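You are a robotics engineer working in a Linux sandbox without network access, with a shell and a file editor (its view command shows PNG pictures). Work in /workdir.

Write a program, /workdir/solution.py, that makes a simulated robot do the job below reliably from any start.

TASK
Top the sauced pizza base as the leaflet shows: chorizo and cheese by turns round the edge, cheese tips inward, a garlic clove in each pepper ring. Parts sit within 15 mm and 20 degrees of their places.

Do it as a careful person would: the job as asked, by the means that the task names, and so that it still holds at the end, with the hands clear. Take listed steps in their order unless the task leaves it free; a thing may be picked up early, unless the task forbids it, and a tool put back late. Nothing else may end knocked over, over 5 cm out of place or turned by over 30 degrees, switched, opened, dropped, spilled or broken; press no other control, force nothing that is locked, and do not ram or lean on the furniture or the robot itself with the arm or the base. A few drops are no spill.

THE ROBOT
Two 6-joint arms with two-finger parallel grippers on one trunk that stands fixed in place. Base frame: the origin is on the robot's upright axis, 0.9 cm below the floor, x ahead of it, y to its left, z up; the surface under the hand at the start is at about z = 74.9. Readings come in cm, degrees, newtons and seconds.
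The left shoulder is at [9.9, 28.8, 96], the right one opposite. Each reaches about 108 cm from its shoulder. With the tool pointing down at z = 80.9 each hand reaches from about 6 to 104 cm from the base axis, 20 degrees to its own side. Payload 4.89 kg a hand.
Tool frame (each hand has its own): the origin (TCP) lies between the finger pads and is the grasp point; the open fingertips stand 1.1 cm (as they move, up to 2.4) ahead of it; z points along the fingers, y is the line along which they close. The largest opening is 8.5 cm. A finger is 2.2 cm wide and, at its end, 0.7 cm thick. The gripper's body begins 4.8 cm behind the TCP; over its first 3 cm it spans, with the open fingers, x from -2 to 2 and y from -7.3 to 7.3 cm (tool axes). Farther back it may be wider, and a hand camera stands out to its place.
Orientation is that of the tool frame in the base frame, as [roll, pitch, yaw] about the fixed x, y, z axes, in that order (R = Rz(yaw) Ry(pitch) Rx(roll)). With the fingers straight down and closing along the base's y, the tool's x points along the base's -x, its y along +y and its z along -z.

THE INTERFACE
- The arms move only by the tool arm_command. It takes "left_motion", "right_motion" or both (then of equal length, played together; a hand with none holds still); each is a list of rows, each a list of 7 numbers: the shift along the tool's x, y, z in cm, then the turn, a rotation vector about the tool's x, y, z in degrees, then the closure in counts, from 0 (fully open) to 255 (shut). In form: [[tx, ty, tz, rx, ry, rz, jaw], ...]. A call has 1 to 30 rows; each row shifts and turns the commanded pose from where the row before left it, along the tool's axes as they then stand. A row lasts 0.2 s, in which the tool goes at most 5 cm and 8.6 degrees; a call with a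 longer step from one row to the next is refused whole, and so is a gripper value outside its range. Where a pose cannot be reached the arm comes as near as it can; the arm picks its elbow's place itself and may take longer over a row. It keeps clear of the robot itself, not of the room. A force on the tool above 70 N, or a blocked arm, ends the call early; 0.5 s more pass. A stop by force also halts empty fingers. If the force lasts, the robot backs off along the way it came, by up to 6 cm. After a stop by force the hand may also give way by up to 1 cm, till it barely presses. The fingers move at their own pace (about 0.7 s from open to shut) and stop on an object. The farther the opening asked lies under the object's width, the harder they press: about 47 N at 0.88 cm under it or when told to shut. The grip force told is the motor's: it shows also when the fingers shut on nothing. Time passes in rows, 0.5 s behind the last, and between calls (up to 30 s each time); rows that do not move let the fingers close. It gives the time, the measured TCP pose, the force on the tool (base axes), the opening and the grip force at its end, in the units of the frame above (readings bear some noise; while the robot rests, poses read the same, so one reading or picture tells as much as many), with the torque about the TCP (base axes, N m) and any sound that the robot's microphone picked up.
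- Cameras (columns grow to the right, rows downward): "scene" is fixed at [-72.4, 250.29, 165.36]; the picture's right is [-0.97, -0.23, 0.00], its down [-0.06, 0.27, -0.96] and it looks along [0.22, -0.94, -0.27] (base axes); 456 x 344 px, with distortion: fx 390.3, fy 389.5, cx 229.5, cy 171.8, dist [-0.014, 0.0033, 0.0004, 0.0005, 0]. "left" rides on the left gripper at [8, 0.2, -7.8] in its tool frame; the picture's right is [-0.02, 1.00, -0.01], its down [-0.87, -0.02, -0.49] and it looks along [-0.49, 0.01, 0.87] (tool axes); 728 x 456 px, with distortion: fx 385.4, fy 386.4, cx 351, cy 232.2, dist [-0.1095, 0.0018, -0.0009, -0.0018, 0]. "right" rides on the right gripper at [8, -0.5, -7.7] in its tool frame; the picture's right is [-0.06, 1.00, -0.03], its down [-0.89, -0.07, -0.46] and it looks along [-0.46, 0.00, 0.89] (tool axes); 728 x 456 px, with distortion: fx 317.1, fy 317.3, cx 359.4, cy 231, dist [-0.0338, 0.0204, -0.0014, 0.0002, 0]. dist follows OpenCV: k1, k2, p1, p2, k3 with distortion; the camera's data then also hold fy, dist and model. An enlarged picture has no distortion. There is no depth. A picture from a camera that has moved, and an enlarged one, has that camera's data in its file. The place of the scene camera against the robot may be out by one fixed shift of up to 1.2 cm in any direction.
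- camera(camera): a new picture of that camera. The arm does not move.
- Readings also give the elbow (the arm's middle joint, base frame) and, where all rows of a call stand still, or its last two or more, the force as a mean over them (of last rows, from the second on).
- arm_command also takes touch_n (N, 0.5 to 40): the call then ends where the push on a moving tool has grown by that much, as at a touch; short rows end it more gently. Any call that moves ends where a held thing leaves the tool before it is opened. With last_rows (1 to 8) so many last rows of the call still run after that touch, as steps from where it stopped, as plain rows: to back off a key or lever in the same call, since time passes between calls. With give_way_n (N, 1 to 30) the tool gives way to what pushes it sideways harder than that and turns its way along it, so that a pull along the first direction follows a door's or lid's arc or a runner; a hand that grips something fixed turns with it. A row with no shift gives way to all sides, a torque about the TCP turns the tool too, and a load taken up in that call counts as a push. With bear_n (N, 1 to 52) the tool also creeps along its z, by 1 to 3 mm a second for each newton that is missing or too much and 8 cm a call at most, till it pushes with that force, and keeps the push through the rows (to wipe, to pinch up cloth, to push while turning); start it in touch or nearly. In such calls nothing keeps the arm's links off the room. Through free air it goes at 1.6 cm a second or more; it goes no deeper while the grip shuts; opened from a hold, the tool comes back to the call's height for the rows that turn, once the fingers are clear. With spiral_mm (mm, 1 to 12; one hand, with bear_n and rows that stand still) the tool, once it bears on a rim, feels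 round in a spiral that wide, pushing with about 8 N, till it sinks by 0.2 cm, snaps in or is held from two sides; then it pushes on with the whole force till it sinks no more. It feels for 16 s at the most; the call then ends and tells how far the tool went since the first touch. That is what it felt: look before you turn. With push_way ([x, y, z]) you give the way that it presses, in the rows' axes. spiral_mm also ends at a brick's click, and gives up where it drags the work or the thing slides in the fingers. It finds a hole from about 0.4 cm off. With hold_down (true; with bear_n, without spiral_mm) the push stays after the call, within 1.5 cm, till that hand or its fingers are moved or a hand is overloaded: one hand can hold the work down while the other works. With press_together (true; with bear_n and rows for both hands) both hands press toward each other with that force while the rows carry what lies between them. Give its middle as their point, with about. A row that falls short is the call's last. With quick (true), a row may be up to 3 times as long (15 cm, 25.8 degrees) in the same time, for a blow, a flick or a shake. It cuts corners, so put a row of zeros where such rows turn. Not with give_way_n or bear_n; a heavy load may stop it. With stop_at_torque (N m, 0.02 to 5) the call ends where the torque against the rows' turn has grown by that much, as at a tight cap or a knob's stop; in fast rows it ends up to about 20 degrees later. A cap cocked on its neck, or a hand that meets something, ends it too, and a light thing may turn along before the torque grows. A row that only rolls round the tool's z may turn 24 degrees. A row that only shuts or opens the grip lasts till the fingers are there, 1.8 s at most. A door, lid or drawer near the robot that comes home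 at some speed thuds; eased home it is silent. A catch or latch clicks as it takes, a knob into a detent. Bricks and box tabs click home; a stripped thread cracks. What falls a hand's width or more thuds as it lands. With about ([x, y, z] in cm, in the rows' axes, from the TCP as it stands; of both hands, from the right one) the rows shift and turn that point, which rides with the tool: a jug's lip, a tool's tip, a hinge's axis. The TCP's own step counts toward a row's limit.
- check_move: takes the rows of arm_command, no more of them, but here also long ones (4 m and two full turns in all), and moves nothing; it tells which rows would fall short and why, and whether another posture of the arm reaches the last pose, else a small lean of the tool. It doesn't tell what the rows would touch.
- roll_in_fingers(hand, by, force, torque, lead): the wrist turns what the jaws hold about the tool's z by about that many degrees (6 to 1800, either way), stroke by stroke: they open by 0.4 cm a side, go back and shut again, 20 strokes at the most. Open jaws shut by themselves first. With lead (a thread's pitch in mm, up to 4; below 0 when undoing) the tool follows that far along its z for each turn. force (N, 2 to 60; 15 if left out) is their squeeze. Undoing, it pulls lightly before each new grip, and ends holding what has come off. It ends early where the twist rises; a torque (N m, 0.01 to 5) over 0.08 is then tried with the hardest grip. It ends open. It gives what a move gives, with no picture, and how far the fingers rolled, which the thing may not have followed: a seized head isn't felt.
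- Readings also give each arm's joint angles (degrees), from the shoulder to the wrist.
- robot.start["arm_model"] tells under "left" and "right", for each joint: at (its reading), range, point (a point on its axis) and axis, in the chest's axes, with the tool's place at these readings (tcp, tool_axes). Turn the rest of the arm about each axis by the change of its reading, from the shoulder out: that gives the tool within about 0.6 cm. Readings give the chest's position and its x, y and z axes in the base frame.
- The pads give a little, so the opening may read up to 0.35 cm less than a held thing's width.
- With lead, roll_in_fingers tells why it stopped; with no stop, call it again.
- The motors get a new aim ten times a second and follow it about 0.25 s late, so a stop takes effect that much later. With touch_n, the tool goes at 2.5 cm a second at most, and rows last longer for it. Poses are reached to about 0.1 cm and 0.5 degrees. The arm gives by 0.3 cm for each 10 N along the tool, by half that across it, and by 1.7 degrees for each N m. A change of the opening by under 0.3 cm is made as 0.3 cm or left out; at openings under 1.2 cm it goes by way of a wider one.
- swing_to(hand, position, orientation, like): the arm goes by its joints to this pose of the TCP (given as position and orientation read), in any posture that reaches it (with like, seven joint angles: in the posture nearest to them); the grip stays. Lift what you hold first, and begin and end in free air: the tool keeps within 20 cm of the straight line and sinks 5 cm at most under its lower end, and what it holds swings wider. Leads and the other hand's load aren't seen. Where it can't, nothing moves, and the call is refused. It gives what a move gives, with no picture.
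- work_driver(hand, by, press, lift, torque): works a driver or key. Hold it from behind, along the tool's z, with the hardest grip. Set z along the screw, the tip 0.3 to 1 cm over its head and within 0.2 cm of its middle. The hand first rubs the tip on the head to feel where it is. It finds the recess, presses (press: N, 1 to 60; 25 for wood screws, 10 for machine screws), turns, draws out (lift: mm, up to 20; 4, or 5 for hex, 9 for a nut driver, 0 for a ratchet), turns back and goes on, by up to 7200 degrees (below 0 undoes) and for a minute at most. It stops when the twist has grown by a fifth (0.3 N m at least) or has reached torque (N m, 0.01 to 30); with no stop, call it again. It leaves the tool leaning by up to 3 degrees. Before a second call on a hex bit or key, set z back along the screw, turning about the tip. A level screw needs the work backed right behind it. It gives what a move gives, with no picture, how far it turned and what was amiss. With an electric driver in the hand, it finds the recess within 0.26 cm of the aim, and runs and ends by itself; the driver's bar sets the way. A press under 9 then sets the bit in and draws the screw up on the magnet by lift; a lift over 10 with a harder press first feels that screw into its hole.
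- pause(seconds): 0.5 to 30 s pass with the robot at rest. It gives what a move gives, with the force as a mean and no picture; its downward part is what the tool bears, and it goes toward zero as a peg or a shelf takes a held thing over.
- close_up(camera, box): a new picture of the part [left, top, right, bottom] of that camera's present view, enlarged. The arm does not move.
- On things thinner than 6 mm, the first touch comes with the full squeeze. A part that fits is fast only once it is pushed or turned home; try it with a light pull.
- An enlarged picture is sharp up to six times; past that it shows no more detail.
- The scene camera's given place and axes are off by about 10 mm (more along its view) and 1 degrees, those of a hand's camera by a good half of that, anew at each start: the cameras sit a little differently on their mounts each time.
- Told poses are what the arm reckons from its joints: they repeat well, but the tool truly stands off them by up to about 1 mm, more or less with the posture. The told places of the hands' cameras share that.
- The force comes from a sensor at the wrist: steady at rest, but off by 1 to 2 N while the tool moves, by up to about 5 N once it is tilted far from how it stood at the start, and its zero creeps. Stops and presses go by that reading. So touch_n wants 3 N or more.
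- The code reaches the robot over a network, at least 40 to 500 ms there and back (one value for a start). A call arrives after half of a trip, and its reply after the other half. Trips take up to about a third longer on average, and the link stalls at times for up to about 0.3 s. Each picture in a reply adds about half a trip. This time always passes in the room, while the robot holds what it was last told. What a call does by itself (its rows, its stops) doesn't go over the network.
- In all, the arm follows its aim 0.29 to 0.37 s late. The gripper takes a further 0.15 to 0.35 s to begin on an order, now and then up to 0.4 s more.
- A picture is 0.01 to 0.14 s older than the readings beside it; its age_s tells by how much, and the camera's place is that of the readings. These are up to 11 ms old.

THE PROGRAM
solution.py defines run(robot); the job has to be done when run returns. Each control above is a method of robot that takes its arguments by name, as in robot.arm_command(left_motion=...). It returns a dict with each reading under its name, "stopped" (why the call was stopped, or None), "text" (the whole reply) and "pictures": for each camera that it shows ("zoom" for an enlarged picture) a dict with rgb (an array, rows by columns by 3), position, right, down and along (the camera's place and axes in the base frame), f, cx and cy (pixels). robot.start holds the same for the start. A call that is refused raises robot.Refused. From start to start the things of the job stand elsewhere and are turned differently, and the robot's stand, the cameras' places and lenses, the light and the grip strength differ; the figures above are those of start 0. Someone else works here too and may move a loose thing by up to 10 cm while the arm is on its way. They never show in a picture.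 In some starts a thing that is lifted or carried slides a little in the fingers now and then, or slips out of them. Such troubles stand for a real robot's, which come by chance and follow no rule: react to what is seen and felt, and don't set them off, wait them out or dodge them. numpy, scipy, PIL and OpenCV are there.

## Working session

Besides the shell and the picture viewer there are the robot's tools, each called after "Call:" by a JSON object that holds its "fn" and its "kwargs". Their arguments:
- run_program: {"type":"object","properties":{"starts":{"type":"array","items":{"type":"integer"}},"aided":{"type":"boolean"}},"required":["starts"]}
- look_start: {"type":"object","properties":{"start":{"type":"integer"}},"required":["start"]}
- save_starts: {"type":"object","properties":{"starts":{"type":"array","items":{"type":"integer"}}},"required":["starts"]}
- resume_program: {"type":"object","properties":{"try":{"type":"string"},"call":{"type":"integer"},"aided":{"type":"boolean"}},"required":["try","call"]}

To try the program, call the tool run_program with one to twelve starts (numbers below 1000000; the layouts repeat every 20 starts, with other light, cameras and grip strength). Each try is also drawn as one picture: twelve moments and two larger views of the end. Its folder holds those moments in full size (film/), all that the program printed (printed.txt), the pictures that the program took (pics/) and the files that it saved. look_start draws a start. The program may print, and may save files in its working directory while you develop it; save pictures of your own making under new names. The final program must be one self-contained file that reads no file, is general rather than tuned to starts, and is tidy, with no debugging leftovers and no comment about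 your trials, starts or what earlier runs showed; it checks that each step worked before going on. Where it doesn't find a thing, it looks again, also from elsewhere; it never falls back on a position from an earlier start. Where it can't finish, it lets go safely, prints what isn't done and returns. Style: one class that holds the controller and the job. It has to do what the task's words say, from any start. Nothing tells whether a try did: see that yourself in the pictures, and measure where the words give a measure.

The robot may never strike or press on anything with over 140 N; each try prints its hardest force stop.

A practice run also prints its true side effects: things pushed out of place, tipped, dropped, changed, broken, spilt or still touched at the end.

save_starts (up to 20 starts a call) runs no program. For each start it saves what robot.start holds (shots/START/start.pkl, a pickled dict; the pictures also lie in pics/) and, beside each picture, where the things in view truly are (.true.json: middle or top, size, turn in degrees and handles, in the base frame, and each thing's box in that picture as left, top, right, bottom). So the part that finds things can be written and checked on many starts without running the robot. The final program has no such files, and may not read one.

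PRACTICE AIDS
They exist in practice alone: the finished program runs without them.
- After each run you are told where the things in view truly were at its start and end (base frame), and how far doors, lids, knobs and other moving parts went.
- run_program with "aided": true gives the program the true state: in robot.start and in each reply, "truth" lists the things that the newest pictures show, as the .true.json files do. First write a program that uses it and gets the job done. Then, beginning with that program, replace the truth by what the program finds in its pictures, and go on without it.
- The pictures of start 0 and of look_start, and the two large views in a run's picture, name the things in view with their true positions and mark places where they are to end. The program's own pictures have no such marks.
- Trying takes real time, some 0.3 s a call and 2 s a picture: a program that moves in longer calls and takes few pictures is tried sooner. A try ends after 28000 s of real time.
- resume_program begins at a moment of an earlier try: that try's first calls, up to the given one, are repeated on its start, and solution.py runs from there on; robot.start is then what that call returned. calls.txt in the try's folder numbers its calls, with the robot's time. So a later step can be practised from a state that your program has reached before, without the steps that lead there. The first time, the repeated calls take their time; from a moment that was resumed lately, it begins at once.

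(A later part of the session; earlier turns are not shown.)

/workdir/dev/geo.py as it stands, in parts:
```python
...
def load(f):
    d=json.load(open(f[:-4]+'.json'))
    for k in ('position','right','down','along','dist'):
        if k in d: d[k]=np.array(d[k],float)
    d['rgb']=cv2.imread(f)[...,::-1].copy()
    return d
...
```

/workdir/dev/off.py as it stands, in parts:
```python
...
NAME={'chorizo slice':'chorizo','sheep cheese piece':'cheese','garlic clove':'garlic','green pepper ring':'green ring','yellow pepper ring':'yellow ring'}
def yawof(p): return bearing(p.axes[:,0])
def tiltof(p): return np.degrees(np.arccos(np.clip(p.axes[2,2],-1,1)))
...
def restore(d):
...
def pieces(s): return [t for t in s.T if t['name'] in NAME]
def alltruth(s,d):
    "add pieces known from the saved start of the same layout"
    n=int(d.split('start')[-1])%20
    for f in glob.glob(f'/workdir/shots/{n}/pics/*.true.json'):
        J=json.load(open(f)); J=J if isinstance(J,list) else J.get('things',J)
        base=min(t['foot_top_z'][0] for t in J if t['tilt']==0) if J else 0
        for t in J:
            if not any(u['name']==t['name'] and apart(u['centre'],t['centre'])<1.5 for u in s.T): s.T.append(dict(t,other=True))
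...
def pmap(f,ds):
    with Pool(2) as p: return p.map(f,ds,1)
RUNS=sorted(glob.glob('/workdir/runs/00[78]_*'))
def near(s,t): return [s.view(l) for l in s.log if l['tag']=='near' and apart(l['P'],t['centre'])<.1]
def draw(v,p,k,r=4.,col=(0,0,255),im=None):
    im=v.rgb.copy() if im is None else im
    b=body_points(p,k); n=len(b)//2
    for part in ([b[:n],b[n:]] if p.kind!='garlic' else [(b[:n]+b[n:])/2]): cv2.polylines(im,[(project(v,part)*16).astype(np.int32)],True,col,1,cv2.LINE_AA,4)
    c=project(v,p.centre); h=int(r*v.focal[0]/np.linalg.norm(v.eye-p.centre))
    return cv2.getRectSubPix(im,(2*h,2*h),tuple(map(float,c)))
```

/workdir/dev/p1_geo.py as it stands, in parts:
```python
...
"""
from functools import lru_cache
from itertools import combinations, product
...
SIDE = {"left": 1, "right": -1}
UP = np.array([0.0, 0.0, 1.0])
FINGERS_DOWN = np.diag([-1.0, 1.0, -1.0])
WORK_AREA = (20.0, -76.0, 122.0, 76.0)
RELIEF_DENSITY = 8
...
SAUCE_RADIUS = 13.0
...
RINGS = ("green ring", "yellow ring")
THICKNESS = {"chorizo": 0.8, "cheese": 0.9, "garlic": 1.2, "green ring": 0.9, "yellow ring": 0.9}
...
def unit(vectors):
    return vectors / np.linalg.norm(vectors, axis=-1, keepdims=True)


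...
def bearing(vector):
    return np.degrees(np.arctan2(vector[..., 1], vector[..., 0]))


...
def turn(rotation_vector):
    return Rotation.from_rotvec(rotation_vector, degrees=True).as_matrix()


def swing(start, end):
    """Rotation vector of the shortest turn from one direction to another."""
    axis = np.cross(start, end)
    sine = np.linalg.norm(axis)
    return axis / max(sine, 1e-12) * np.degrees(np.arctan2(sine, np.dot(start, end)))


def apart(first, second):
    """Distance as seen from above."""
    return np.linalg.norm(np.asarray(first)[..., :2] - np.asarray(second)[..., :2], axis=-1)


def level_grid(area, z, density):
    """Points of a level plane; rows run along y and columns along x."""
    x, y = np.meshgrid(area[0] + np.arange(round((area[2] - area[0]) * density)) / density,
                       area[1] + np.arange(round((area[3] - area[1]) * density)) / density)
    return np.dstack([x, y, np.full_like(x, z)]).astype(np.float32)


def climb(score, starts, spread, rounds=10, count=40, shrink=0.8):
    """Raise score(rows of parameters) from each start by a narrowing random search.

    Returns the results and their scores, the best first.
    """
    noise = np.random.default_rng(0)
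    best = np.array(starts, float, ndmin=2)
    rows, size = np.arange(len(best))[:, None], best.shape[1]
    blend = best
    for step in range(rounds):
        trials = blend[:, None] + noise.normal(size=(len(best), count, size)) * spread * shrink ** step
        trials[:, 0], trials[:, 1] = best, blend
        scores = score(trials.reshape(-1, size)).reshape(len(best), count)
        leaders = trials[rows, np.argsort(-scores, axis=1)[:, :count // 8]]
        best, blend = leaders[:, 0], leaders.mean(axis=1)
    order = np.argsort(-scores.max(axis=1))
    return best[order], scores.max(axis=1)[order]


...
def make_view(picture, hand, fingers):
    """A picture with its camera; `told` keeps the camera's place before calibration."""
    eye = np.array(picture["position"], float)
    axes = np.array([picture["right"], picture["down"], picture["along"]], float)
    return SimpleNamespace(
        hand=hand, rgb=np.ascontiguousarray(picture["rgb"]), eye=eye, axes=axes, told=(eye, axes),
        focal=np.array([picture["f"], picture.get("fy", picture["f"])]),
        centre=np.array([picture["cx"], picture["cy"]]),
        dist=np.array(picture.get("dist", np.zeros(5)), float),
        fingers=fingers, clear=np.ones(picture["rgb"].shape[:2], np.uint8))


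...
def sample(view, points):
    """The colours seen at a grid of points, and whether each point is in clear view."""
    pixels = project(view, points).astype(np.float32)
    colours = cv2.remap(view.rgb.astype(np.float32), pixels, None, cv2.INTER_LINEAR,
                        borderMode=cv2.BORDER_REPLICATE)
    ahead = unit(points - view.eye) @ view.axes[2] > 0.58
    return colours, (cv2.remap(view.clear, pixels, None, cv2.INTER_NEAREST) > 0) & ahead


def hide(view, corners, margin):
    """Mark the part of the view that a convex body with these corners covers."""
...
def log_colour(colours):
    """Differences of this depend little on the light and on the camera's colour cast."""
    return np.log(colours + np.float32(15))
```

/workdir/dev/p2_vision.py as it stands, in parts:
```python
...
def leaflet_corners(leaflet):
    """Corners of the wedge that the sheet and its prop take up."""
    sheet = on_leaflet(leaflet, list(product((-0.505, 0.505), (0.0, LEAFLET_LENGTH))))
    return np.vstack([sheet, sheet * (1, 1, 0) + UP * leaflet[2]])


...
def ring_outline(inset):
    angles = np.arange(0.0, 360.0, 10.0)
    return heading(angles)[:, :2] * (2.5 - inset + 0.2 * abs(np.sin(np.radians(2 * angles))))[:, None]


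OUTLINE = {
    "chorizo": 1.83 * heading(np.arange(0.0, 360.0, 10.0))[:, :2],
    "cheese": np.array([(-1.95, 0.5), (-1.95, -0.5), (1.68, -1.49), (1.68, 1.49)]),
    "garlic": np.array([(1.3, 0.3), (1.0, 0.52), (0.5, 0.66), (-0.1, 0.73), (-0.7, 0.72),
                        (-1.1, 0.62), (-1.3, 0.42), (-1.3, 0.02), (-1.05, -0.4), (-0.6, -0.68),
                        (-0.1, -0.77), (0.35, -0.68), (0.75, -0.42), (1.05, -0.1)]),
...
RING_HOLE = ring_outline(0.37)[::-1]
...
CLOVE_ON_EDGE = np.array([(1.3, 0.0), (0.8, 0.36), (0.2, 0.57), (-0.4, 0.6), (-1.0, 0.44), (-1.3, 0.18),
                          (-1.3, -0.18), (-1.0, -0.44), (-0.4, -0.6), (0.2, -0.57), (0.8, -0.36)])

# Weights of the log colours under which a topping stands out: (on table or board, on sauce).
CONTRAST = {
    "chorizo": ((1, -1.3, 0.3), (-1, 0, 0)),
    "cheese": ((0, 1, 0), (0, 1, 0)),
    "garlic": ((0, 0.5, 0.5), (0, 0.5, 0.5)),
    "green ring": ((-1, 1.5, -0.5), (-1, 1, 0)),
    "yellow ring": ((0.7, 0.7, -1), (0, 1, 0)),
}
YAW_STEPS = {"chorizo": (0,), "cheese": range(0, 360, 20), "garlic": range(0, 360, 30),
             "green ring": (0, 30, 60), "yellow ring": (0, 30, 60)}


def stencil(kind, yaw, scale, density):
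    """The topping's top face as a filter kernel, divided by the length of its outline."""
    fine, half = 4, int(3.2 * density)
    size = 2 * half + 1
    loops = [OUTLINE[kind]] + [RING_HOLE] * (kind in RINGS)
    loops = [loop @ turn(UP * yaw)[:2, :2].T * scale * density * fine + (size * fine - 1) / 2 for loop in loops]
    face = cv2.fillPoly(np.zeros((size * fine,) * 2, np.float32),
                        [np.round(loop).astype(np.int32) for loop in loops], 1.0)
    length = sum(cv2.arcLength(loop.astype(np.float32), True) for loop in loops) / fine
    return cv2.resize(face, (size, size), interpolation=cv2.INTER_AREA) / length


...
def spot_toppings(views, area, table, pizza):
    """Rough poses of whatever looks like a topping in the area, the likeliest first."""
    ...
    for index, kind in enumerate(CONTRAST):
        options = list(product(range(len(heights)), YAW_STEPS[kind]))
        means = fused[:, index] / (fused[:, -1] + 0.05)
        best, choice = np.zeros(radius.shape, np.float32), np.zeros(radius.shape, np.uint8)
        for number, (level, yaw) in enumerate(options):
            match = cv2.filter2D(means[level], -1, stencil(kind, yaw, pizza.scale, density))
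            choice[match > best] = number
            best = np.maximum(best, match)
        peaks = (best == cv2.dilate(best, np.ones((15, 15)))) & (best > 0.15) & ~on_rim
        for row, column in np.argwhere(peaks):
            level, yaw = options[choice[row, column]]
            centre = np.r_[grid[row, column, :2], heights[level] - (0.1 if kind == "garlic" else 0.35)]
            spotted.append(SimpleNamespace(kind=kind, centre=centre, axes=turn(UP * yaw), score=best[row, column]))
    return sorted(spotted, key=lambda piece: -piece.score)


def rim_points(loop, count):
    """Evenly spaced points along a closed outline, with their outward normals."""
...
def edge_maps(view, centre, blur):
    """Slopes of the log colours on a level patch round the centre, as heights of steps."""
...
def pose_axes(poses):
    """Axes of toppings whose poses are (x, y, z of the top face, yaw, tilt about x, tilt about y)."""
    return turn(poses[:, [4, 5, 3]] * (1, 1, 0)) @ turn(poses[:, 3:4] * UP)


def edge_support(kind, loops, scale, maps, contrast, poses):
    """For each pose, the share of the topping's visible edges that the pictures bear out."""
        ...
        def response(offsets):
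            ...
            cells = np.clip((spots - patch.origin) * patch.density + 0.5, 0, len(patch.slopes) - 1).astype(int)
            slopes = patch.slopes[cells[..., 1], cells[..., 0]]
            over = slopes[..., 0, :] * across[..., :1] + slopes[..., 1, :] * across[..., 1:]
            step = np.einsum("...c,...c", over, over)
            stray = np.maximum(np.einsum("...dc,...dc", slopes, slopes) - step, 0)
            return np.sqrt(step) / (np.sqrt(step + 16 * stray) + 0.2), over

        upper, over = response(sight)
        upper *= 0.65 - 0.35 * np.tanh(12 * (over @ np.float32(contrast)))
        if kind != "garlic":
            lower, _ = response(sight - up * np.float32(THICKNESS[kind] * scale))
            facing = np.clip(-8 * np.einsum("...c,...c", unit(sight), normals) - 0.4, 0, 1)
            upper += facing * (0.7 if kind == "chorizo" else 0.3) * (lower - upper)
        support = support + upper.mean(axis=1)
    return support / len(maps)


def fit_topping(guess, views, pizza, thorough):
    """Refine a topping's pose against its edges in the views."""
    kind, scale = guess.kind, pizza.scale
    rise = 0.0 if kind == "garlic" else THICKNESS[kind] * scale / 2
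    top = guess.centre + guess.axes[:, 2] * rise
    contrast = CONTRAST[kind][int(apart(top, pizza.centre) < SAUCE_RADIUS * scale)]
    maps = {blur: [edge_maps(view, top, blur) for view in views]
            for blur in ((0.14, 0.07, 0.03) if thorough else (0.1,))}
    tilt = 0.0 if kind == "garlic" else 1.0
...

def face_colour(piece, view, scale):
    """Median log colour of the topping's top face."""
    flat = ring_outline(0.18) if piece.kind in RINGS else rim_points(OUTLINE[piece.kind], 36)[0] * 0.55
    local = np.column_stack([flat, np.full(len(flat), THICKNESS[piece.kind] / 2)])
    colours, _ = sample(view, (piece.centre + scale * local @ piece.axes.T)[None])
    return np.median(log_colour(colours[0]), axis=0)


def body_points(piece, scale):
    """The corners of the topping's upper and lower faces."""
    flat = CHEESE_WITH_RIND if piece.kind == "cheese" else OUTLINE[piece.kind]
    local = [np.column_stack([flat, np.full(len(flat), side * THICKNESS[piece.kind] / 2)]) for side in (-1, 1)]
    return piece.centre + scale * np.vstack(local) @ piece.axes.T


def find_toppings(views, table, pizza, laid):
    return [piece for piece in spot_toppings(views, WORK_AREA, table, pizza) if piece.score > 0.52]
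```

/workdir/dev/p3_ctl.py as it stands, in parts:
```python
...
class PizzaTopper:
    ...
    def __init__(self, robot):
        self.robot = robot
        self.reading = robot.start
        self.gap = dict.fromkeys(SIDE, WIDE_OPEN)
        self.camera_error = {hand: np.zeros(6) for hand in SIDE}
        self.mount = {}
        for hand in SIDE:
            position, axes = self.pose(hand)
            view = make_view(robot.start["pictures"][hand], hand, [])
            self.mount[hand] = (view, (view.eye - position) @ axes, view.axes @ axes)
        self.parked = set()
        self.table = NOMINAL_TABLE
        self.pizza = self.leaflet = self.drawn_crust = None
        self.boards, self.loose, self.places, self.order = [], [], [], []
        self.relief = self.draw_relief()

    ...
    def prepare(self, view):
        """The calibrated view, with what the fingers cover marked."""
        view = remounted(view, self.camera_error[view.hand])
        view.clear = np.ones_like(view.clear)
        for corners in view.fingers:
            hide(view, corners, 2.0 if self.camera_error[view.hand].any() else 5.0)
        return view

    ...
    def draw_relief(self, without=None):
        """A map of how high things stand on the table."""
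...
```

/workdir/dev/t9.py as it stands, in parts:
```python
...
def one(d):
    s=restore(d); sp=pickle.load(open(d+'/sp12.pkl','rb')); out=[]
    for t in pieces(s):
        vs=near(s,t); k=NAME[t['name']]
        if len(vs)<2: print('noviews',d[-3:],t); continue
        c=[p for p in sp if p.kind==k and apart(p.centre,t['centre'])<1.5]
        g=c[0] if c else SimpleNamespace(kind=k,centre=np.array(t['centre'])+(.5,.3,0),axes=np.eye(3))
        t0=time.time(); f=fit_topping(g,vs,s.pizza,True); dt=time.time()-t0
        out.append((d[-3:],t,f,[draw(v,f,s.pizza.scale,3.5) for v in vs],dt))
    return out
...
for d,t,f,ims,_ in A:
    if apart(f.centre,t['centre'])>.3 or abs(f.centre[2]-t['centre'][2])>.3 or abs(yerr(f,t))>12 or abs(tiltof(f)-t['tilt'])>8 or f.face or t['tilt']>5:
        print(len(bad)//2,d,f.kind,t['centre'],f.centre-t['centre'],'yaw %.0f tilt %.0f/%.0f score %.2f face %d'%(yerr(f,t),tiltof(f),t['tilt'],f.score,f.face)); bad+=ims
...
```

View /workdir/dev/t.png

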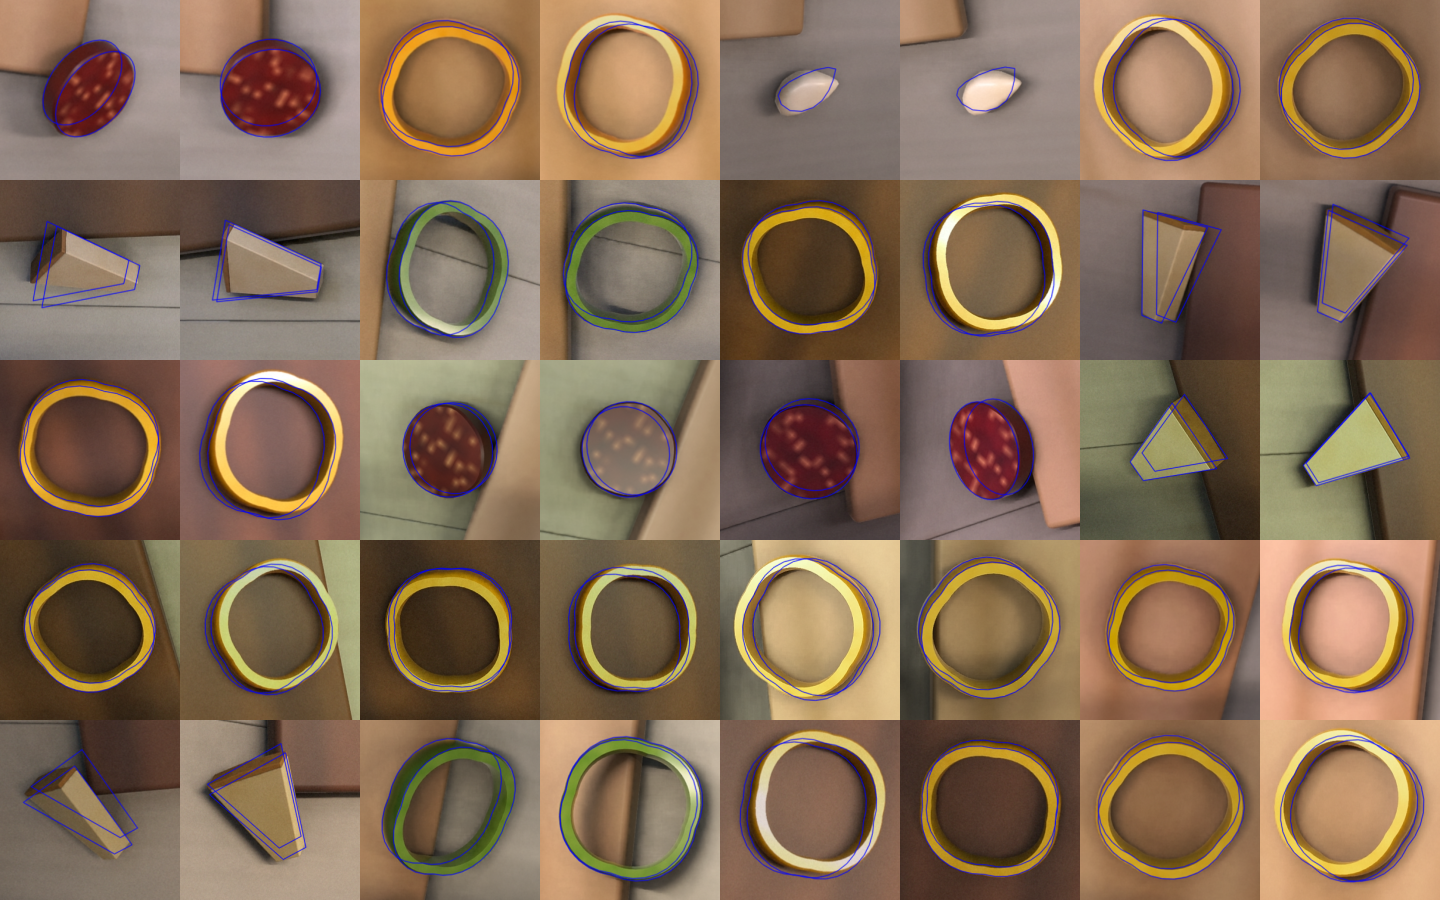

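```bash
cd /workdir/dev; python3 - <<'EOF'
s=open('p2_vision.py').read()
a=s.index('def fit_topping('); b=s.index('def face_colour(')
s=s[:a]+'''def fit_topping(guess, views, pizza, ground, search):
    """Refine a topping's pose against its edges in the views.

    The search is "quick", "thorough", or "level", which keeps the height and the tilt.
    """
    kind, scale = guess.kind, pizza.scale
    half = THICKNESS[kind] * scale / 2
    rise, tilts = (0.0, 0.0) if kind == "garlic" else (half, 1.0)
    top = guess.centre + guess.axes[:, 2] * rise
    levels = height_at(ground, guess.centre + 0.8 * COMPASS) + half + rise
    contrast = CONTRAST[kind][int(apart(top, pizza.centre) < SAUCE_RADIUS * scale)]
    maps = [[edge_maps(view, top, blur) for view in views]
            for blur in ((0.1,) if search == "quick" else (0.14, 0.07, 0.03))]
    spread = np.array([0.2, 0.2, 0.3, 10, 9 * tilts, 9 * tilts])
    slant = swing(UP, guess.axes[:, 2])
    yaw = bearing(turn(-slant) @ guess.axes[:, 0])
    if search == "level":
        spread *= (1, 1, 0, 1, 0, 0)
        stances = [(top + shift, slant) for shift in [0, *(0.45 * COMPASS[::2])]]
    else:
        stances = [(top, slant), (np.r_[top[:2], levels.max()], np.zeros(3))]
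    if search == "thorough" and tilts:
        stances += [(np.r_[top[:2], levels.min() + angle / 60], angle * axis)
                    for angle, axis in product((22, 45), COMPASS)]

    def plausible(loops, patches, poses):
        return (edge_support(kind, loops, scale, patches, contrast, poses)
                - 0.0008 * np.minimum(np.hypot(poses[:, 4], poses[:, 5]), 10)
                - 0.3 * np.maximum(levels.min() - 0.2 - poses[:, 2], 0))

    results = []
    for face, loops in FACES[kind].items():
        poses = [np.r_[place, yaw + extra, lean[:2]] for (place, lean), extra in product(stances, YAW_STARTS[kind])]
        for patches, keep, share in zip(maps, (None, 8, 3), (1, 0.6, 0.25)):
            poses, scores = climb(partial(plausible, loops, patches), poses[:keep], spread * share, 12, shrink=0.87)
        results.append((scores[0] - 0.02 * (face != "up"), face, poses[:1]))
    score, face, pose = max(results, key=lambda result: result[0])
    level = levels[abs(levels - pose[0, 2]).argmin()]
    if np.hypot(*pose[0, 4:]) < 9 and abs(pose[0, 2] - level) < 0.33:
        pose[0, [2, 4, 5]] = level, 0, 0
    axes = pose_axes(pose)[0]
    return SimpleNamespace(kind=kind, centre=pose[0, :3] - axes[:, 2] * rise, axes=axes, score=score, face=face)


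'''+s[b:]
s=s.replace('''        upper *= 0.65 - 0.35 * np.tanh(12 * (over @ np.float32(contrast)))
        if kind != "garlic":
            lower, _ = response(sight - up * np.float32(THICKNESS[kind] * scale))
            facing = np.clip(-8 * np.einsum("...c,...c", unit(sight), normals) - 0.4, 0, 1)
            upper += facing * (0.7 if kind == "chorizo" else 0.3) * (lower - upper)
        support = support + upper.mean(axis=1)
''','''        edges = upper * (0.65 - 0.35 * np.tanh(12 * (over @ np.float32(contrast))))
        if kind != "garlic":
            lower, _ = response(sight - up * np.float32(THICKNESS[kind] * scale))
            facing = np.clip(-8 * np.einsum("...c,...c", unit(sight), normals) - 0.4, 0, 1)
            share = 0.7 if kind == "chorizo" else 0.3
            edges += facing * (share * lower + (1 - share) * (upper if kind == "cheese" else edges) - edges)
        support = support + edges.mean(axis=1)
''')
s=s.replace('''
# Weights of the log colours''','''FACES = {kind: {"up": [outline] + [RING_HOLE] * (kind in RINGS)} for kind, outline in OUTLINE.items()}
FACES["garlic"].update(down=[OUTLINE["garlic"][::-1] * (1, -1)], edge=[CLOVE_ON_EDGE])

# Weights of the log colours''')
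s=s.replace('''"yellow ring": (0, 30, 60)}
''','''"yellow ring": (0, 30, 60)}
YAW_STARTS = {"chorizo": (0,), "cheese": (0, 120, 240), "garlic": range(0, 360, 60),
              "green ring": (0, 45), "yellow ring": (0, 45)}
''')
s=s.replace('''    loops = [OUTLINE[kind]] + [RING_HOLE] * (kind in RINGS)
    loops = [loop @ turn(UP * yaw)[:2, :2].T * scale * density * fine + (size * fine - 1) / 2 for loop in loops]
''','''    loops = [loop @ turn(UP * yaw)[:2, :2].T * scale * density * fine + (size * fine - 1) / 2
             for loop in FACES[kind]["up"]]
''')
open('p2_vision.py','w').write(s)
s=open('p1_geo.py').read()
s=s.replace("from functools import lru_cache","from functools import lru_cache, partial")
s=s.replace('''FINGERS_DOWN =''','''COMPASS = np.array([(np.cos(angle), np.sin(angle), 0.0) for angle in np.arange(8) * np.pi / 4])
FINGERS_DOWN =''',1)
s=s.replace('''def climb(''','''def height_at(relief, points):
    """The heights that a map of the work area gives under these points."""
    cells = np.round((points[..., :2] - WORK_AREA[:2]) * RELIEF_DENSITY).astype(int)
    cells = np.clip(cells, 0, np.array(relief.shape[::-1]) - 1)
    return relief[cells[..., 1], cells[..., 0]]


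def climb(''')
open('p1_geo.py','w').write(s)
EOF
sed -i "s/f=fit_topping(g,vs,s.pizza,True)/f=fit_topping(g,vs,s.pizza,G,'thorough')/; s/out=\[\]$/out=[]; s.loose=[]; G=s.draw_relief()/; s/or f.face or/or f.face!='up' or/; s/face %d/face %s/" t9.py
time OMP_NUM_THREADS=1 python3 t9.py
```

```text
chorizo 84 [0.01 0.02 0.09 0.19 0.24] [-0.12 -0.1  -0.01  0.08  0.17] [0. 0. 0. 0. 0.] [-6.3   0.    0.    0.    1.71] [0.6  0.64 0.7  0.75 0.76] 0.24862257071903773
cheese 84 [0.01 0.03 0.07 0.15 0.23] [-0.3  -0.08 -0.01  0.09  0.11] [-2.79 -0.55 -0.06  0.5   0.95] [-21.47   0.     0.     0.     1.56] [0.52 0.67 0.76 0.82 0.84] 0.4672638121105376
garlic 51 [0.03 0.03 0.09 0.19 0.26] [-0.1  -0.09  0.02  0.08  0.09] [-4.29 -1.92  0.18  2.85  4.72] [-168.    0.    0.    0.    0.] [0.43 0.45 0.59 0.76 0.78] 0.3135814993989234
green ring 28 [0.03 0.03 0.09 0.17 0.18] [-0.17 -0.09 -0.01  0.1   0.11] [-2.25 -1.24  0.59  2.3   2.49] [0.   0.   0.   1.25 2.2 ] [0.5  0.51 0.54 0.57 0.58] 0.6396060075078692
yellow ring 27 [0.03 0.04 0.09 0.18 0.19] [-0.17 -0.15 -0.01  0.1   0.11] [-2.4  -2.18 -0.19  1.85  2.32] [0. 0. 0. 0. 0.] [0.5  0.52 0.57 0.61 0.62] 0.6396331257290311
0 rt5 chorizo [85.8, 40.9, 74.6] [-0.03 -0.07  0.01] yaw 0 tilt 32/30 score 0.67 face up
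1 101 garlic [92.9, 38.2, 74.2] [ 0.02  0.11 -0.02] yaw -4 tilt 0/168 score 0.59 face down
2 107 cheese [76.7, -40.5, 74.7] [ 0.09 -0.   -0.02] yaw -1 tilt 46/44 score 0.62 face up
3 107 green ring [61.2, 45.6, 74.8] [ 0.01  0.08 -0.09] yaw 0 tilt 16/14 score 0.52 face up
4 110 cheese [67.1, -52.0, 75.8] [ 0.12  0.19 -0.3 ] yaw -3 tilt 18/39 score 0.52 face up
5 111 chorizo [68.0, 11.6, 74.4] [ 0.    0.17 -0.1 ] yaw 0 tilt 15/21 score 0.66 face up
6 112 chorizo [80.5, 24.0, 75.5] [ 0.04 -0.01  0.17] yaw 0 tilt 25/23 score 0.66 face up
7 114 cheese [71.6, -51.9, 75.8] [-0.04  0.12 -0.05] yaw -0 tilt 26/27 score 0.78 face up
8 118 cheese [82.2, -37.4, 74.5] [ 0.05 -0.03  0.04] yaw 0 tilt 48/48 score 0.61 face up
9 118 green ring [71.0, 44.9, 75.0] [ 0.08  0.06 -0.07] yaw 2 tilt 27/25 score 0.54 face up
real	1m1.387s
user	1m59.174s
sys	0m0.789s
```

```bash
cd /workdir/dev; cat > t10.py <<'EOF'
from off import *
rng=np.random.default_rng(1)
for d in ('110','107','118','114'):
    s=restore('/workdir/runs/008_start'+d); s.loose=[]; G=s.draw_relief()
    sp=pickle.load(open('/workdir/runs/008_start'+d+'/sp12.pkl','rb'))
    for t in pieces(s):
        if t['tilt']>20 and 'cheese' in t['name']:
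            vs=near(s,t); o=[]
            print(d,t['tilt'],t['yaw'],[(p.kind,round(float(p.score),2),(p.centre-t['centre']).round(1).tolist(),round(yawof(p))) for p in sp if apart(p.centre,t['centre'])<2.5])
            for i in range(6):
                g=SimpleNamespace(kind='cheese',centre=np.array(t['centre'])+rng.normal(size=3)*.4,axes=turn(UP*rng.uniform(0,360)))
                f=fit_topping(g,vs,s.pizza,G,'thorough'); f2=fit_topping(f,vs,s.pizza,G,'thorough'); o.append('%.0f/%.2f>%.0f/%.2f'%(tiltof(f),f.score,tiltof(f2),f2.score))
            print(o)
EOF
time OMP_NUM_THREADS=1 python3 t10.py
```

```text
110 39 175.0 [('cheese', 0.57, [0.0, 0.3, -0.0], 180), ('garlic', 0.53, [-0.7, 0.1, 0.2], 60)]
['38/0.64>38/0.64', '38/0.64>37/0.64', '17/0.52>38/0.64', '38/0.64>19/0.52', '38/0.64>18/0.52', '32/0.56>18/0.52']
107 44 -102.0 [('cheese', 0.48, [-0.1, 0.1, 0.7], -100), ('garlic', 0.46, [-0.8, -0.4, 0.9], 90)]
['79/0.41>82/0.41', '46/0.62>45/0.62', '46/0.62>45/0.62', '46/0.62>45/0.62', '24/0.42>33/0.43', '36/0.43>25/0.43']
118 48 -140.0 [('garlic', 0.46, [-0.3, 0.3, 0.2], 30), ('cheese', 0.29, [0.1, 0.1, -0.1], -140), ('cheese', 0.27, [0.1, 1.4, -0.1], 60), ('garlic', 0.18, [1.2, -2.0, 0.2], 60)]
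['49/0.61>48/0.61', '49/0.60>49/0.61', '48/0.61>49/0.61', '48/0.61>49/0.61', '38/0.42>48/0.61', '49/0.61>48/0.61']
114 27 123.0 [('cheese', 0.58, [-0.0, 0.2, -0.2], 120), ('garlic', 0.53, [-0.0, 0.3, 0.0], 30)]
['26/0.78>27/0.78', '26/0.79>27/0.78', '26/0.78>27/0.78', '26/0.78>27/0.78', '26/0.78>26/0.78', '26/0.78>26/0.78']
real	0m23.415s
user	0m23.021s
sys	0m0.199s
```

```bash
cd /workdir/dev; python3 - <<'EOF'
s=open('p2_vision.py').read()
a=s.index('    if search == "thorough" and tilts:'); b=s.index('    score, face, pose = max(results')
s=s[:a]+'''
    def settle(face, poses):
        for patches, keep, share in zip(maps, (None, 8, 4), (1, 0.6, 0.25)):
            distinct = [pose for index, pose in enumerate(poses)
                        if not any((abs(pose - other) <= spread * 0.6).all() for other in poses[:index])]
            poses, scores = climb(partial(plausible, face, patches), distinct[:keep], spread * share, 12, shrink=0.87)
        return scores[0], face, poses[:1]

    def plausible(face, patches, poses):
        return (edge_support(kind, FACES[kind][face], scale, patches, contrast, poses) - 0.02 * (face != "up")
                - 0.0008 * np.minimum(np.hypot(poses[:, 4], poses[:, 5]), 10)
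                - 0.3 * np.maximum(levels.min() - 0.2 - poses[:, 2], 0))

    starts = [np.r_[place, yaw + extra, lean[:2]] for (place, lean), extra in product(stances, YAW_STARTS[kind])]
    results = [settle(face, starts) for face in FACES[kind]]
    if search == "thorough" and tilts:
        first = results[0][2][0]
        results.append(settle("up", [
            np.r_[first[:2] + shift * np.cross(axis, UP)[:2], levels.min() + angle / 60, first[3] + extra, angle * axis[:2]]
            for angle, axis, shift, extra in product((24, 44), COMPASS, (-0.2, 0.2), YAW_STARTS[kind])]))
'''+s[b:]
open('p2_vision.py','w').write(s)
EOF
time OMP_NUM_THREADS=1 python3 t10.py | grep -v garlic
```

```text
['38/0.64>38/0.64', '38/0.64>38/0.64', '38/0.64>38/0.64', '38/0.65>38/0.64', '38/0.64>38/0.64', '38/0.64>38/0.64']
['46/0.62>46/0.62', '45/0.61>46/0.62', '46/0.62>46/0.62', '46/0.62>46/0.62', '46/0.62>46/0.62', '46/0.62>46/0.62']
['49/0.61>49/0.61', '48/0.60>49/0.60', '48/0.61>48/0.61', '49/0.61>49/0.61', '48/0.60>49/0.60', '49/0.60>49/0.60']
['27/0.78>26/0.78', '26/0.78>26/0.78', '27/0.79>26/0.78', '26/0.78>27/0.78', '26/0.78>26/0.78', '26/0.78>27/0.78']
real	0m42.639s
user	0m41.648s
sys	0m0.261s
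```

```bash
cd /workdir/dev; python3 - <<'EOF'
s=open('p2_vision.py').read()
a=s.index('def face_colour('); b=s.index('def body_points(')
s=s[:a]+'''def colour_fits(piece, views, scale):
    """Whether the top face has the hue of the piece's kind; the table counts as grey."""
    flat = ring_outline(0.18) if piece.kind in RINGS else rim_points(OUTLINE[piece.kind], 36)[0] * 0.55
    local = np.column_stack([flat, np.full(len(flat), 0.2 if piece.kind == "garlic" else 0.4)])
    points = (piece.centre + scale * local @ piece.axes.T)[None]
    red, green, blue = np.mean([np.median(log_colour(sample(view, points)[0][0]), axis=0) - view.grey
                                for view in views], axis=0)
    return all(low < value < high for value, (low, high) in zip((red - green, green - blue, green), HUES[piece.kind]))


'''+s[b:]
a=s.index('def find_toppings(')
s=s[:a]+'''def overlap(first, second, scale):
    """Whether two toppings claim the same room; a clove has room inside a ring."""
    distance, kinds = apart(first.centre, second.centre) / scale, {first.kind, second.kind}
    if "garlic" in kinds and kinds & set(RINGS):
        return False
    return distance < (1.2 if kinds == {"garlic"} else 2.0)


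def find_toppings(views, pizza, ground, known):
    """The toppings that the views show besides the known ones, the most certain first."""
    fitted = []
    for guess in spot_toppings(views, WORK_AREA, ground.min(), pizza)[:400]:
        nearest = sorted((view for view in views if sample(view, (guess.centre + COMPASS)[None])[1].all()),
                         key=lambda view: np.linalg.norm(view.eye - guess.centre))[:3]
        if nearest and colour_fits(guess, nearest, pizza.scale):
            piece = fit_topping(guess, nearest, pizza, ground, "quick")
            piece.spot=guess.score
            piece.score = (piece.score + guess.score) / 2
            if piece.score > 0.3 and colour_fits(piece, nearest, pizza.scale):
                fitted.append(piece)
    found = []
    for piece in sorted(fitted, key=lambda piece: -piece.score - 0.3 * (piece.kind in RINGS)):
        if not any(overlap(piece, other, pizza.scale) for other in known + found):
            found.append(piece)
    return found
'''
s=s.replace('''YAW_STEPS =''','''# Ranges of the log colours against the table's: red over green, green over blue, green.
HUES = {
    "chorizo": ((0.1, 1.4), (-0.6, 0.9), (-2.5, 0.4)),
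    "cheese": ((-0.2, 0.16), (-0.2, 0.4), (-0.6, 1.5)),
    "garlic": ((-0.2, 0.16), (-0.25, 0.3), (-0.6, 1.5)),
    "green ring": ((-0.8, -0.02), (0.15, 2.5), (-1.8, 0.6)),
    "yellow ring": ((-0.02, 0.5), (0.3, 2.5), (-1.0, 1.0)),
}
YAW_STEPS =''',1)
open('p2_vision.py','w').write(s)
s=open('p3_ctl.py').read()
s=s.replace('''        self.mount = {}
''','''        self.grey = {hand: np.zeros(3) for hand in SIDE}
        self.mount = {}
''').replace('''        view.clear = np.ones_like(view.clear)
''','''        view.clear, view.grey = np.ones_like(view.clear), self.grey[view.hand]
''')
open('p3_ctl.py','w').write(s)
EOF
cat >> off.py <<'EOF'
def setgrey(s):
    s.loose=[]; s.ground=s.draw_relief()
    grid=level_grid((40,-55,100,55),s.table,.5); bare=height_at(s.ground,grid)<s.table+.1
    for h in SIDE:
        c=[sample(s.view(l),grid) for l in s.log[:12] if l['hand']==h]
        s.grey[h]=np.median(np.vstack([log_colour(a)[b&bare] for a,b in c]),axis=0)
EOF
cat > t8.py <<'EOF'
from off import *
def one(d):
    s=restore(d); alltruth(s,d); s.boards=s.boards[:2]; setgrey(s)
    views=[s.view(l) for l in s.log[:12]]
    for v in views: hide(v,leaflet_corners(s.leaflet),.3)
    t0=time.time(); F=find_toppings(views,s.pizza,s.ground,[]); dt=time.time()-t0
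    ok=lambda p,t: apart(t['centre'],p.centre)<.8 and NAME[t['name']]==p.kind
    T=[p for p in F if any(ok(p,t) for t in pieces(s))]; X=[p for p in F if not any(p is q for q in T)]
    return f"{d[-3:]} {dt:.0f}s true {len(T)}/{len(pieces(s))} low {[(p.kind[:3],round(float(p.spot),2),round(float(p.score),2)) for p in sorted(T,key=lambda p:p.score)[:2]]} miss {[(t['name'][:3],t['centre'][:2]) for t in pieces(s) if not any(ok(p,t) for p in F)]} false {len(X)} "+' '.join('%s(%.0f,%.0f)%.2f/%.2f'%(p.kind[:3],*p.centre[:2],p.spot,p.score) for p in X[:5])
for r in pmap(one,RUNS): print(r)
EOF
time OMP_NUM_THREADS=1 python3 t8.py
```

```text
rt5 25s true 19/20 low [('gar', 0.47, 0.5), ('cho', 0.64, 0.59)] miss [('gar', [87.1, 18.6])] false 103 gar(80,-17)0.57/0.53 che(77,64)0.33/0.47 che(69,64)0.35/0.45 che(68,-63)0.32/0.44 che(73,64)0.32/0.44
rt6 27s true 19/19 low [('yel', 0.57, 0.58), ('yel', 0.62, 0.62)] miss [] false 88 gar(101,-42)0.67/0.68 che(32,56)0.43/0.47 che(64,59)0.33/0.47 che(68,59)0.30/0.46 che(44,58)0.33/0.44
101 31s true 19/20 low [('gre', 0.63, 0.63), ('cho', 0.67, 0.68)] miss [('gar', [91.6, 37.4])] false 118 gar(99,-38)0.70/0.71 che(71,59)0.32/0.48 che(65,59)0.33/0.47 che(97,61)0.33/0.47 gar(20,-37)0.60/0.46
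107 30s true 20/20 low [('che', 0.48, 0.48), ('gre', 0.47, 0.53)] miss [] false 96 gar(71,-49)0.53/0.48 che(71,61)0.32/0.43 gar(62,46)0.48/0.42 che(89,62)0.34/0.41 che(84,62)0.34/0.41
108 24s true 20/20 low [('gre', 0.65, 0.6), ('gre', 0.65, 0.64)] miss [] false 87 che(37,69)0.42/0.51 che(64,66)0.34/0.47 che(67,66)0.32/0.47 che(98,64)0.30/0.45 che(42,69)0.31/0.44
109 26s true 19/19 low [('gre', 0.63, 0.62), ('gre', 0.66, 0.64)] miss [] false 95 gar(74,-41)0.83/0.81 che(40,64)0.41/0.47 che(68,62)0.33/0.47 che(64,62)0.33/0.47 che(72,61)0.34/0.45
110 32s true 20/20 low [('che', 0.57, 0.53), ('gar', 0.55, 0.56)] miss [] false 116 che(82,-75)0.42/0.56 che(38,53)0.44/0.47 che(44,53)0.33/0.44 gar(38,65)0.44/0.42 gar(78,14)0.48/0.42
111 22s true 19/19 low [('gar', 0.58, 0.6), ('gre', 0.6, 0.62)] miss [] false 83 gar(72,-44)0.67/0.63 gar(21,31)0.81/0.61 gar(21,34)0.53/0.53 che(38,61)0.44/0.48 che(67,58)0.33/0.46
112 23s true 18/18 low [('cho', 0.6, 0.61), ('gre', 0.64, 0.64)] miss [] false 75 yel(79,-41)0.67/0.69 gar(88,-25)0.86/0.83 che(67,69)0.33/0.44 che(59,-59)0.33/0.43 che(36,-60)0.32/0.42
114 31s true 20/20 low [('che', 0.58, 0.53), ('gre', 0.58, 0.59)] miss [] false 128 che(32,55)0.49/0.51 che(32,-71)0.37/0.45 che(40,55)0.36/0.45 che(33,67)0.40/0.44 che(46,55)0.33/0.42
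115 29s true 20/20 low [('che', 0.53, 0.63), ('gre', 0.71, 0.65)] miss [] false 113 gar(81,20)0.55/0.48 che(36,63)0.45/0.46 che(38,-62)0.38/0.46 gar(84,19)0.51/0.45 gar(77,76)0.56/0.44
116 24s true 19/20 low [('che', 0.56, 0.61), ('cho', 0.61, 0.61)] miss [('she', [104.4, -13.0])] false 93 che(28,68)0.45/0.50 gar(36,-61)0.47/0.45 che(36,-64)0.41/0.45 che(40,-57)0.39/0.43 che(43,-58)0.38/0.42
118 28s true 19/20 low [('gre', 0.35, 0.45), ('gar', 0.64, 0.65)] miss [('she', [82.2, -37.4])] false 97 gar(72,46)0.59/0.53 che(26,-60)0.37/0.45 gar(82,-37)0.46/0.43 che(105,65)0.32/0.43 che(57,-61)0.31/0.41
119 23s true 20/20 low [('gar', 0.45, 0.51), ('gar', 0.49, 0.51)] miss [] false 90 che(63,67)0.33/0.53 che(41,67)0.45/0.51 che(36,-58)0.42/0.47 che(74,67)0.33/0.45 che(82,67)0.35/0.43
real	3m14.205s
user	6m16.419s
sys	0m1.397s
```

```bash
cd /workdir/dev; cat > t11.py <<'EOF'
from off import *
def stand(piece,views,scale):
    rim,outward=rim_points(OUTLINE[piece.kind],24)
    flat=rim[:,None]+outward[:,None]*np.linspace(-.3,.6,8)[:,None]
    pts=piece.centre+scale*np.dstack([flat,np.full(flat.shape[:2],0.1 if piece.kind=='garlic' else .4)])@piece.axes.T
    r=np.mean([np.ptp(log_colour(sample(v,pts)[0]),axis=1).max(axis=1) for v in views],axis=0)
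    return np.percentile(r,15)
def one(d):
    s=restore(d); alltruth(s,d); s.boards=s.boards[:2]; setgrey(s)
    views=[s.view(l) for l in s.log[:12]]
    for v in views: hide(v,leaflet_corners(s.leaflet),.3); v.rgb=v.rgb.astype(np.float32)
    out=[]
    for g in pickle.load(open(d+'/sp12.pkl','rb'))[:500]:
        vs=sorted((v for v in views if sample(v,(g.centre+COMPASS)[None])[1].all()),key=lambda v:np.linalg.norm(v.eye-g.centre))[:3]
        if vs and colour_fits(g,vs,s.pizza.scale):
            t=min(pieces(s),key=lambda t:apart(t['centre'],g.centre)); dist=apart(t['centre'],g.centre)
            lab='T' if dist<.8 and NAME[t['name']]==g.kind else 'x'+NAME[t['name']][:3] if dist<3.5 else 'F'
            out.append((d[-3:],g.kind,lab,g.score,stand(g,vs,s.pizza.scale),g.centre))
    return out
A=sum(pmap(one,RUNS),[])
for k in CONTRAST:
    for lab in sorted({a[2] for a in A if a[1]==k}):
        X=np.array([a[4] for a in A if a[1]==k and a[2]==lab]); print(k,lab,len(X),np.percentile(X,[0,5,50,90,99,100]))
for a in sorted([a for a in A if a[2]=='F'],key=lambda a:-a[4])[:40]: print(a[0],a[1][:3],'%.2f %.2f'%a[3:5],a[5][:2].round(),end='; ')
EOF
sed -i 's/view.rgb.astype(np.float32), pixels/view.rgb, pixels/; s/rgb=np.ascontiguousarray(picture\["rgb"\])/rgb=np.ascontiguousarray(picture["rgb"], np.float32)/' p1_geo.py
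sed -i 's/im=v.rgb.copy() if/im=v.rgb.astype(np.uint8) if/' off.py
time OMP_NUM_THREADS=1 python3 t11.py
```

```text
chorizo F 5 [0.06 0.06 0.08 0.09 0.1  0.1 ]
chorizo T 84 [0.41 0.49 0.73 0.94 1.11 1.37]
chorizo xche 2 [0.07 0.07 0.09 0.11 0.11 0.11]
chorizo xgre 23 [0.34 0.39 0.55 0.81 0.93 0.94]
chorizo xyel 23 [0.45 0.51 0.82 1.01 1.12 1.12]
cheese F 1259 [0.01 0.02 0.03 0.06 0.13 0.28]
cheese T 83 [0.18 0.23 0.46 0.94 1.13 1.25]
cheese xche 5 [0.03 0.03 0.05 0.08 0.1  0.1 ]
cheese xcho 48 [0.02 0.02 0.05 0.08 0.11 0.12]
cheese xgar 32 [0.02 0.02 0.05 0.09 0.12 0.13]
cheese xgre 12 [0.03 0.04 0.22 0.29 0.35 0.36]
cheese xyel 4 [0.18 0.18 0.23 0.28 0.29 0.3 ]
garlic F 1713 [0.01 0.02 0.04 0.08 0.23 1.13]
garlic T 50 [0.05 0.16 0.42 0.99 1.17 1.17]
garlic xche 166 [0.02 0.03 0.04 0.07 0.16 0.19]
garlic xcho 66 [0.02 0.03 0.06 0.11 0.24 0.25]
garlic xgar 11 [0.03 0.03 0.07 0.08 0.09 0.09]
garlic xgre 26 [0.04 0.04 0.08 0.24 0.33 0.33]
garlic xyel 7 [0.05 0.06 0.12 0.17 0.18 0.18]
green ring T 28 [0.45 0.5  0.77 0.96 1.13 1.13]
yellow ring F 1 [0.5 0.5 0.5 0.5 0.5 0.5]
yellow ring T 27 [0.37 0.39 0.87 1.02 1.06 1.06]
112 gar 0.86 1.13 [ 88. -25.]; 109 gar 0.83 1.07 [ 75. -41.]; 112 yel 0.67 0.50 [ 79. -41.]; rt6 gar 0.67 0.41 [101. -42.]; rt6 gar 0.35 0.35 [89. 61.]; 101 gar 0.70 0.34 [ 99. -38.]; 111 gar 0.53 0.31 [21. 35.]; 119 gar 0.37 0.29 [83. 67.]; 101 gar 0.31 0.29 [107.  61.]; 112 che 0.35 0.28 [ 78. -41.]; rt5 gar 0.37 0.28 [91. 65.]; 101 gar 0.31 0.28 [105.  61.]; 101 gar 0.39 0.26 [ 37. -49.]; 110 che 0.42 0.26 [29. 29.]; 116 gar 0.36 0.26 [ 36. -45.]; rt6 gar 0.31 0.26 [108.  62.]; 116 gar 0.39 0.24 [ 38. -61.]; 111 gar 0.67 0.24 [ 72. -44.]; 107 gar 0.38 0.24 [98. 63.]; 101 gar 0.29 0.24 [ 26. -33.]; rt6 gar 0.29 0.23 [109.  62.]; 101 gar 0.30 0.22 [27. 31.];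 107 gar 0.31 0.22 [ 73. -66.]; 107 gar 0.33 0.22 [ 87. -65.]; 107 gar 0.33 0.22 [ 83. -66.]; 116 gar 0.32 0.21 [64. 72.]; 115 gar 0.34 0.21 [94.  1.]; rt6 che 0.32 0.21 [26. 31.]; 107 gar 0.37 0.21 [ 92. -65.]; 101 gar 0.30 0.20 [ 81. -70.]; 101 gar 0.29 0.20 [109.  61.]; 108 gar 0.36 0.19 [ 45. -59.]; 116 gar 0.33 0.19 [77. 73.]; 108 gar 0.30 0.19 [ 55. -60.]; 115 gar 0.51 0.19 [84. 19.]; rt6 gar 0.31 0.19 [26. 31.]; 115 gar 0.34 0.19 [29. 26.]; 101 gar 0.42 0.19 [ 29. -34.]; 119 gar 0.36 0.18 [ 90. -61.]; 110 gar 0.41 0.17 [29. 29.]; 
real	0m7.409s
user	0m13.442s
sys	0m0.678s
```

```bash
cd /workdir/dev; python3 - <<'EOF'
s=open('p2_vision.py').read()
a=s.index('def colour_fits('); b=s.index('def body_points(')
s=s[:a]+s[b:]
s=s.replace('def fit_topping(','''def likeness(piece, views, scale):
    """From 0 to 1: whether the piece has its kind's hue and stands out on all sides."""
    def colours(flat):
        height = 0.1 if piece.kind == "garlic" else 0.4
        points = piece.centre + scale * np.dstack([flat, np.full(flat.shape[:2], height)]) @ piece.axes.T
        return np.array([log_colour(sample(view, points)[0]) - view.grey for view in views])

    rim, outward = rim_points(OUTLINE[piece.kind], 24)
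    face = ring_outline(0.18) if piece.kind in RINGS else 0.55 * rim
    red, green, blue = np.median(colours(face[None]), axis=(1, 2)).mean(axis=0)
    if not all(low < hue < high for hue, (low, high) in zip((red - green, green - blue, green), HUES[piece.kind])):
        return 0.0
    crossings = colours(rim[:, None] + outward[:, None] * np.linspace(-0.3, 0.6, 8)[:, None])
    faintest = np.percentile(np.ptp(crossings, axis=2).max(axis=2).mean(axis=0), 15)
    return faintest / (faintest + 0.08)


def fit_topping(''')
s=s.replace('''    return SimpleNamespace(kind=kind, centre=pose[0, :3] - axes[:, 2] * rise, axes=axes, score=score, face=face)
''','''    piece = SimpleNamespace(kind=kind, centre=pose[0, :3] - axes[:, 2] * rise, axes=axes, face=face)
    piece.score = score * likeness(piece, views, scale)
    return piece
''')
a=s.index('        if nearest and colour_fits'); b=s.index('    found = []\n    for piece in sorted(fitted')
s=s[:a]+'''        if nearest and guess.score * likeness(guess, nearest, pizza.scale) > 0.16:
            piece = fit_topping(guess, nearest, pizza, ground, "quick")
            piece.score *= min(1.0, 0.45 + guess.score)
            piece.spot=guess.score
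            if piece.score > 0.15:
                fitted.append(piece)
'''+s[b:]
s=s.replace("pizza)[:400]:","pizza):").replace("(best > 0.15) & ~on_rim","(best > 0.25) & ~on_rim")
open('p2_vision.py','w').write(s)
EOF
time OMP_NUM_THREADS=1 python3 t8.py
```

```text
rt5 11s true 19/20 low [('gar', 0.47, 0.34), ('yel', 0.68, 0.44)] miss [('gar', [87.1, 18.6])] false 7 gar(80,-17)0.57/0.40 gar(90,65)0.37/0.21 gar(89,65)0.37/0.20 gar(85,65)0.35/0.20 gar(95,65)0.36/0.19
rt6 10s true 19/19 low [('yel', 0.62, 0.49), ('yel', 0.57, 0.49)] miss [] false 8 gar(101,-42)0.67/0.58 che(88,60)0.34/0.23 gar(76,34)0.47/0.20 che(64,23)0.44/0.18 che(69,9)0.28/0.16
101 14s true 19/20 low [('yel', 0.74, 0.54), ('gre', 0.63, 0.55)] miss [('gar', [91.6, 37.4])] false 17 gar(99,-38)0.70/0.61 gar(29,-34)0.42/0.24 gar(84,21)0.52/0.23 che(23,-70)0.35/0.20 che(81,-71)0.27/0.20
107 13s true 20/20 low [('che', 0.48, 0.32), ('gre', 0.47, 0.48)] miss [] false 9 gar(71,-49)0.53/0.27 gar(62,46)0.48/0.24 che(89,62)0.34/0.18 gar(93,63)0.35/0.18 gar(88,-66)0.35/0.16
108 10s true 20/20 low [('gre', 0.65, 0.47), ('gar', 0.7, 0.53)] miss [] false 5 gar(73,19)0.39/0.22 gar(75,18)0.36/0.20 che(70,-18)0.34/0.18 che(63,40)0.37/0.17 gar(74,47)0.43/0.16
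109 9s true 19/19 low [('gre', 0.66, 0.54), ('gre', 0.63, 0.55)] miss [] false 7 gar(74,-41)0.83/0.73 gar(90,60)0.37/0.19 che(68,36)0.37/0.19 gar(30,54)0.40/0.19 che(68,33)0.37/0.18
110 13s true 20/20 low [('che', 0.57, 0.39), ('gar', 0.55, 0.44)] miss [] false 5 che(28,29)0.42/0.23 gar(78,14)0.48/0.19 che(69,29)0.40/0.17 gar(72,10)0.46/0.17 gar(69,11)0.38/0.16
111 8s true 19/19 low [('gar', 0.58, 0.46), ('che', 0.63, 0.49)] miss [] false 5 gar(21,34)0.53/0.43 gar(72,-44)0.67/0.41 gar(21,31)0.81/0.24 gar(77,9)0.35/0.21 gar(59,-48)0.35/0.17
112 10s true 18/18 low [('cho', 0.6, 0.53), ('gre', 0.65, 0.54)] miss [] false 5 yel(79,-41)0.67/0.61 gar(88,-25)0.86/0.75 che(78,-11)0.33/0.17 gar(90,71)0.33/0.17 gar(25,-5)0.40/0.16
114 10s true 20/20 low [('che', 0.58, 0.36), ('gre', 0.62, 0.47)] miss [] false 3 gar(81,9)0.50/0.22 gar(61,26)0.50/0.20 che(73,8)0.32/0.16
115 12s true 20/20 low [('gre', 0.71, 0.52), ('gar', 0.69, 0.54)] miss [] false 16 gar(84,19)0.51/0.26 gar(81,20)0.55/0.24 gar(28,34)0.40/0.21 che(28,17)0.43/0.20 gar(87,18)0.44/0.20
116 11s true 19/20 low [('yel', 0.7, 0.52), ('yel', 0.69, 0.52)] miss [('she', [104.4, -13.0])] false 9 gar(36,-61)0.47/0.25 che(36,-64)0.41/0.22 gar(38,-61)0.39/0.21 gar(37,-45)0.36/0.20 gar(73,-6)0.31/0.18
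118 11s true 19/20 low [('gre', 0.35, 0.4), ('yel', 0.71, 0.51)] miss [('she', [82.2, -37.4])] false 9 gar(72,46)0.59/0.39 gar(82,-37)0.46/0.27 gar(80,66)0.37/0.21 che(67,-15)0.41/0.19 gar(68,22)0.39/0.17
119 11s true 20/20 low [('gar', 0.49, 0.35), ('gar', 0.45, 0.35)] miss [] false 6 gar(67,25)0.49/0.20 che(69,41)0.40/0.17 che(80,19)0.35/0.16 che(82,41)0.41/0.16 gar(66,39)0.31/0.15
real	1m21.217s
user	2m36.432s
sys	0m1.291s
```

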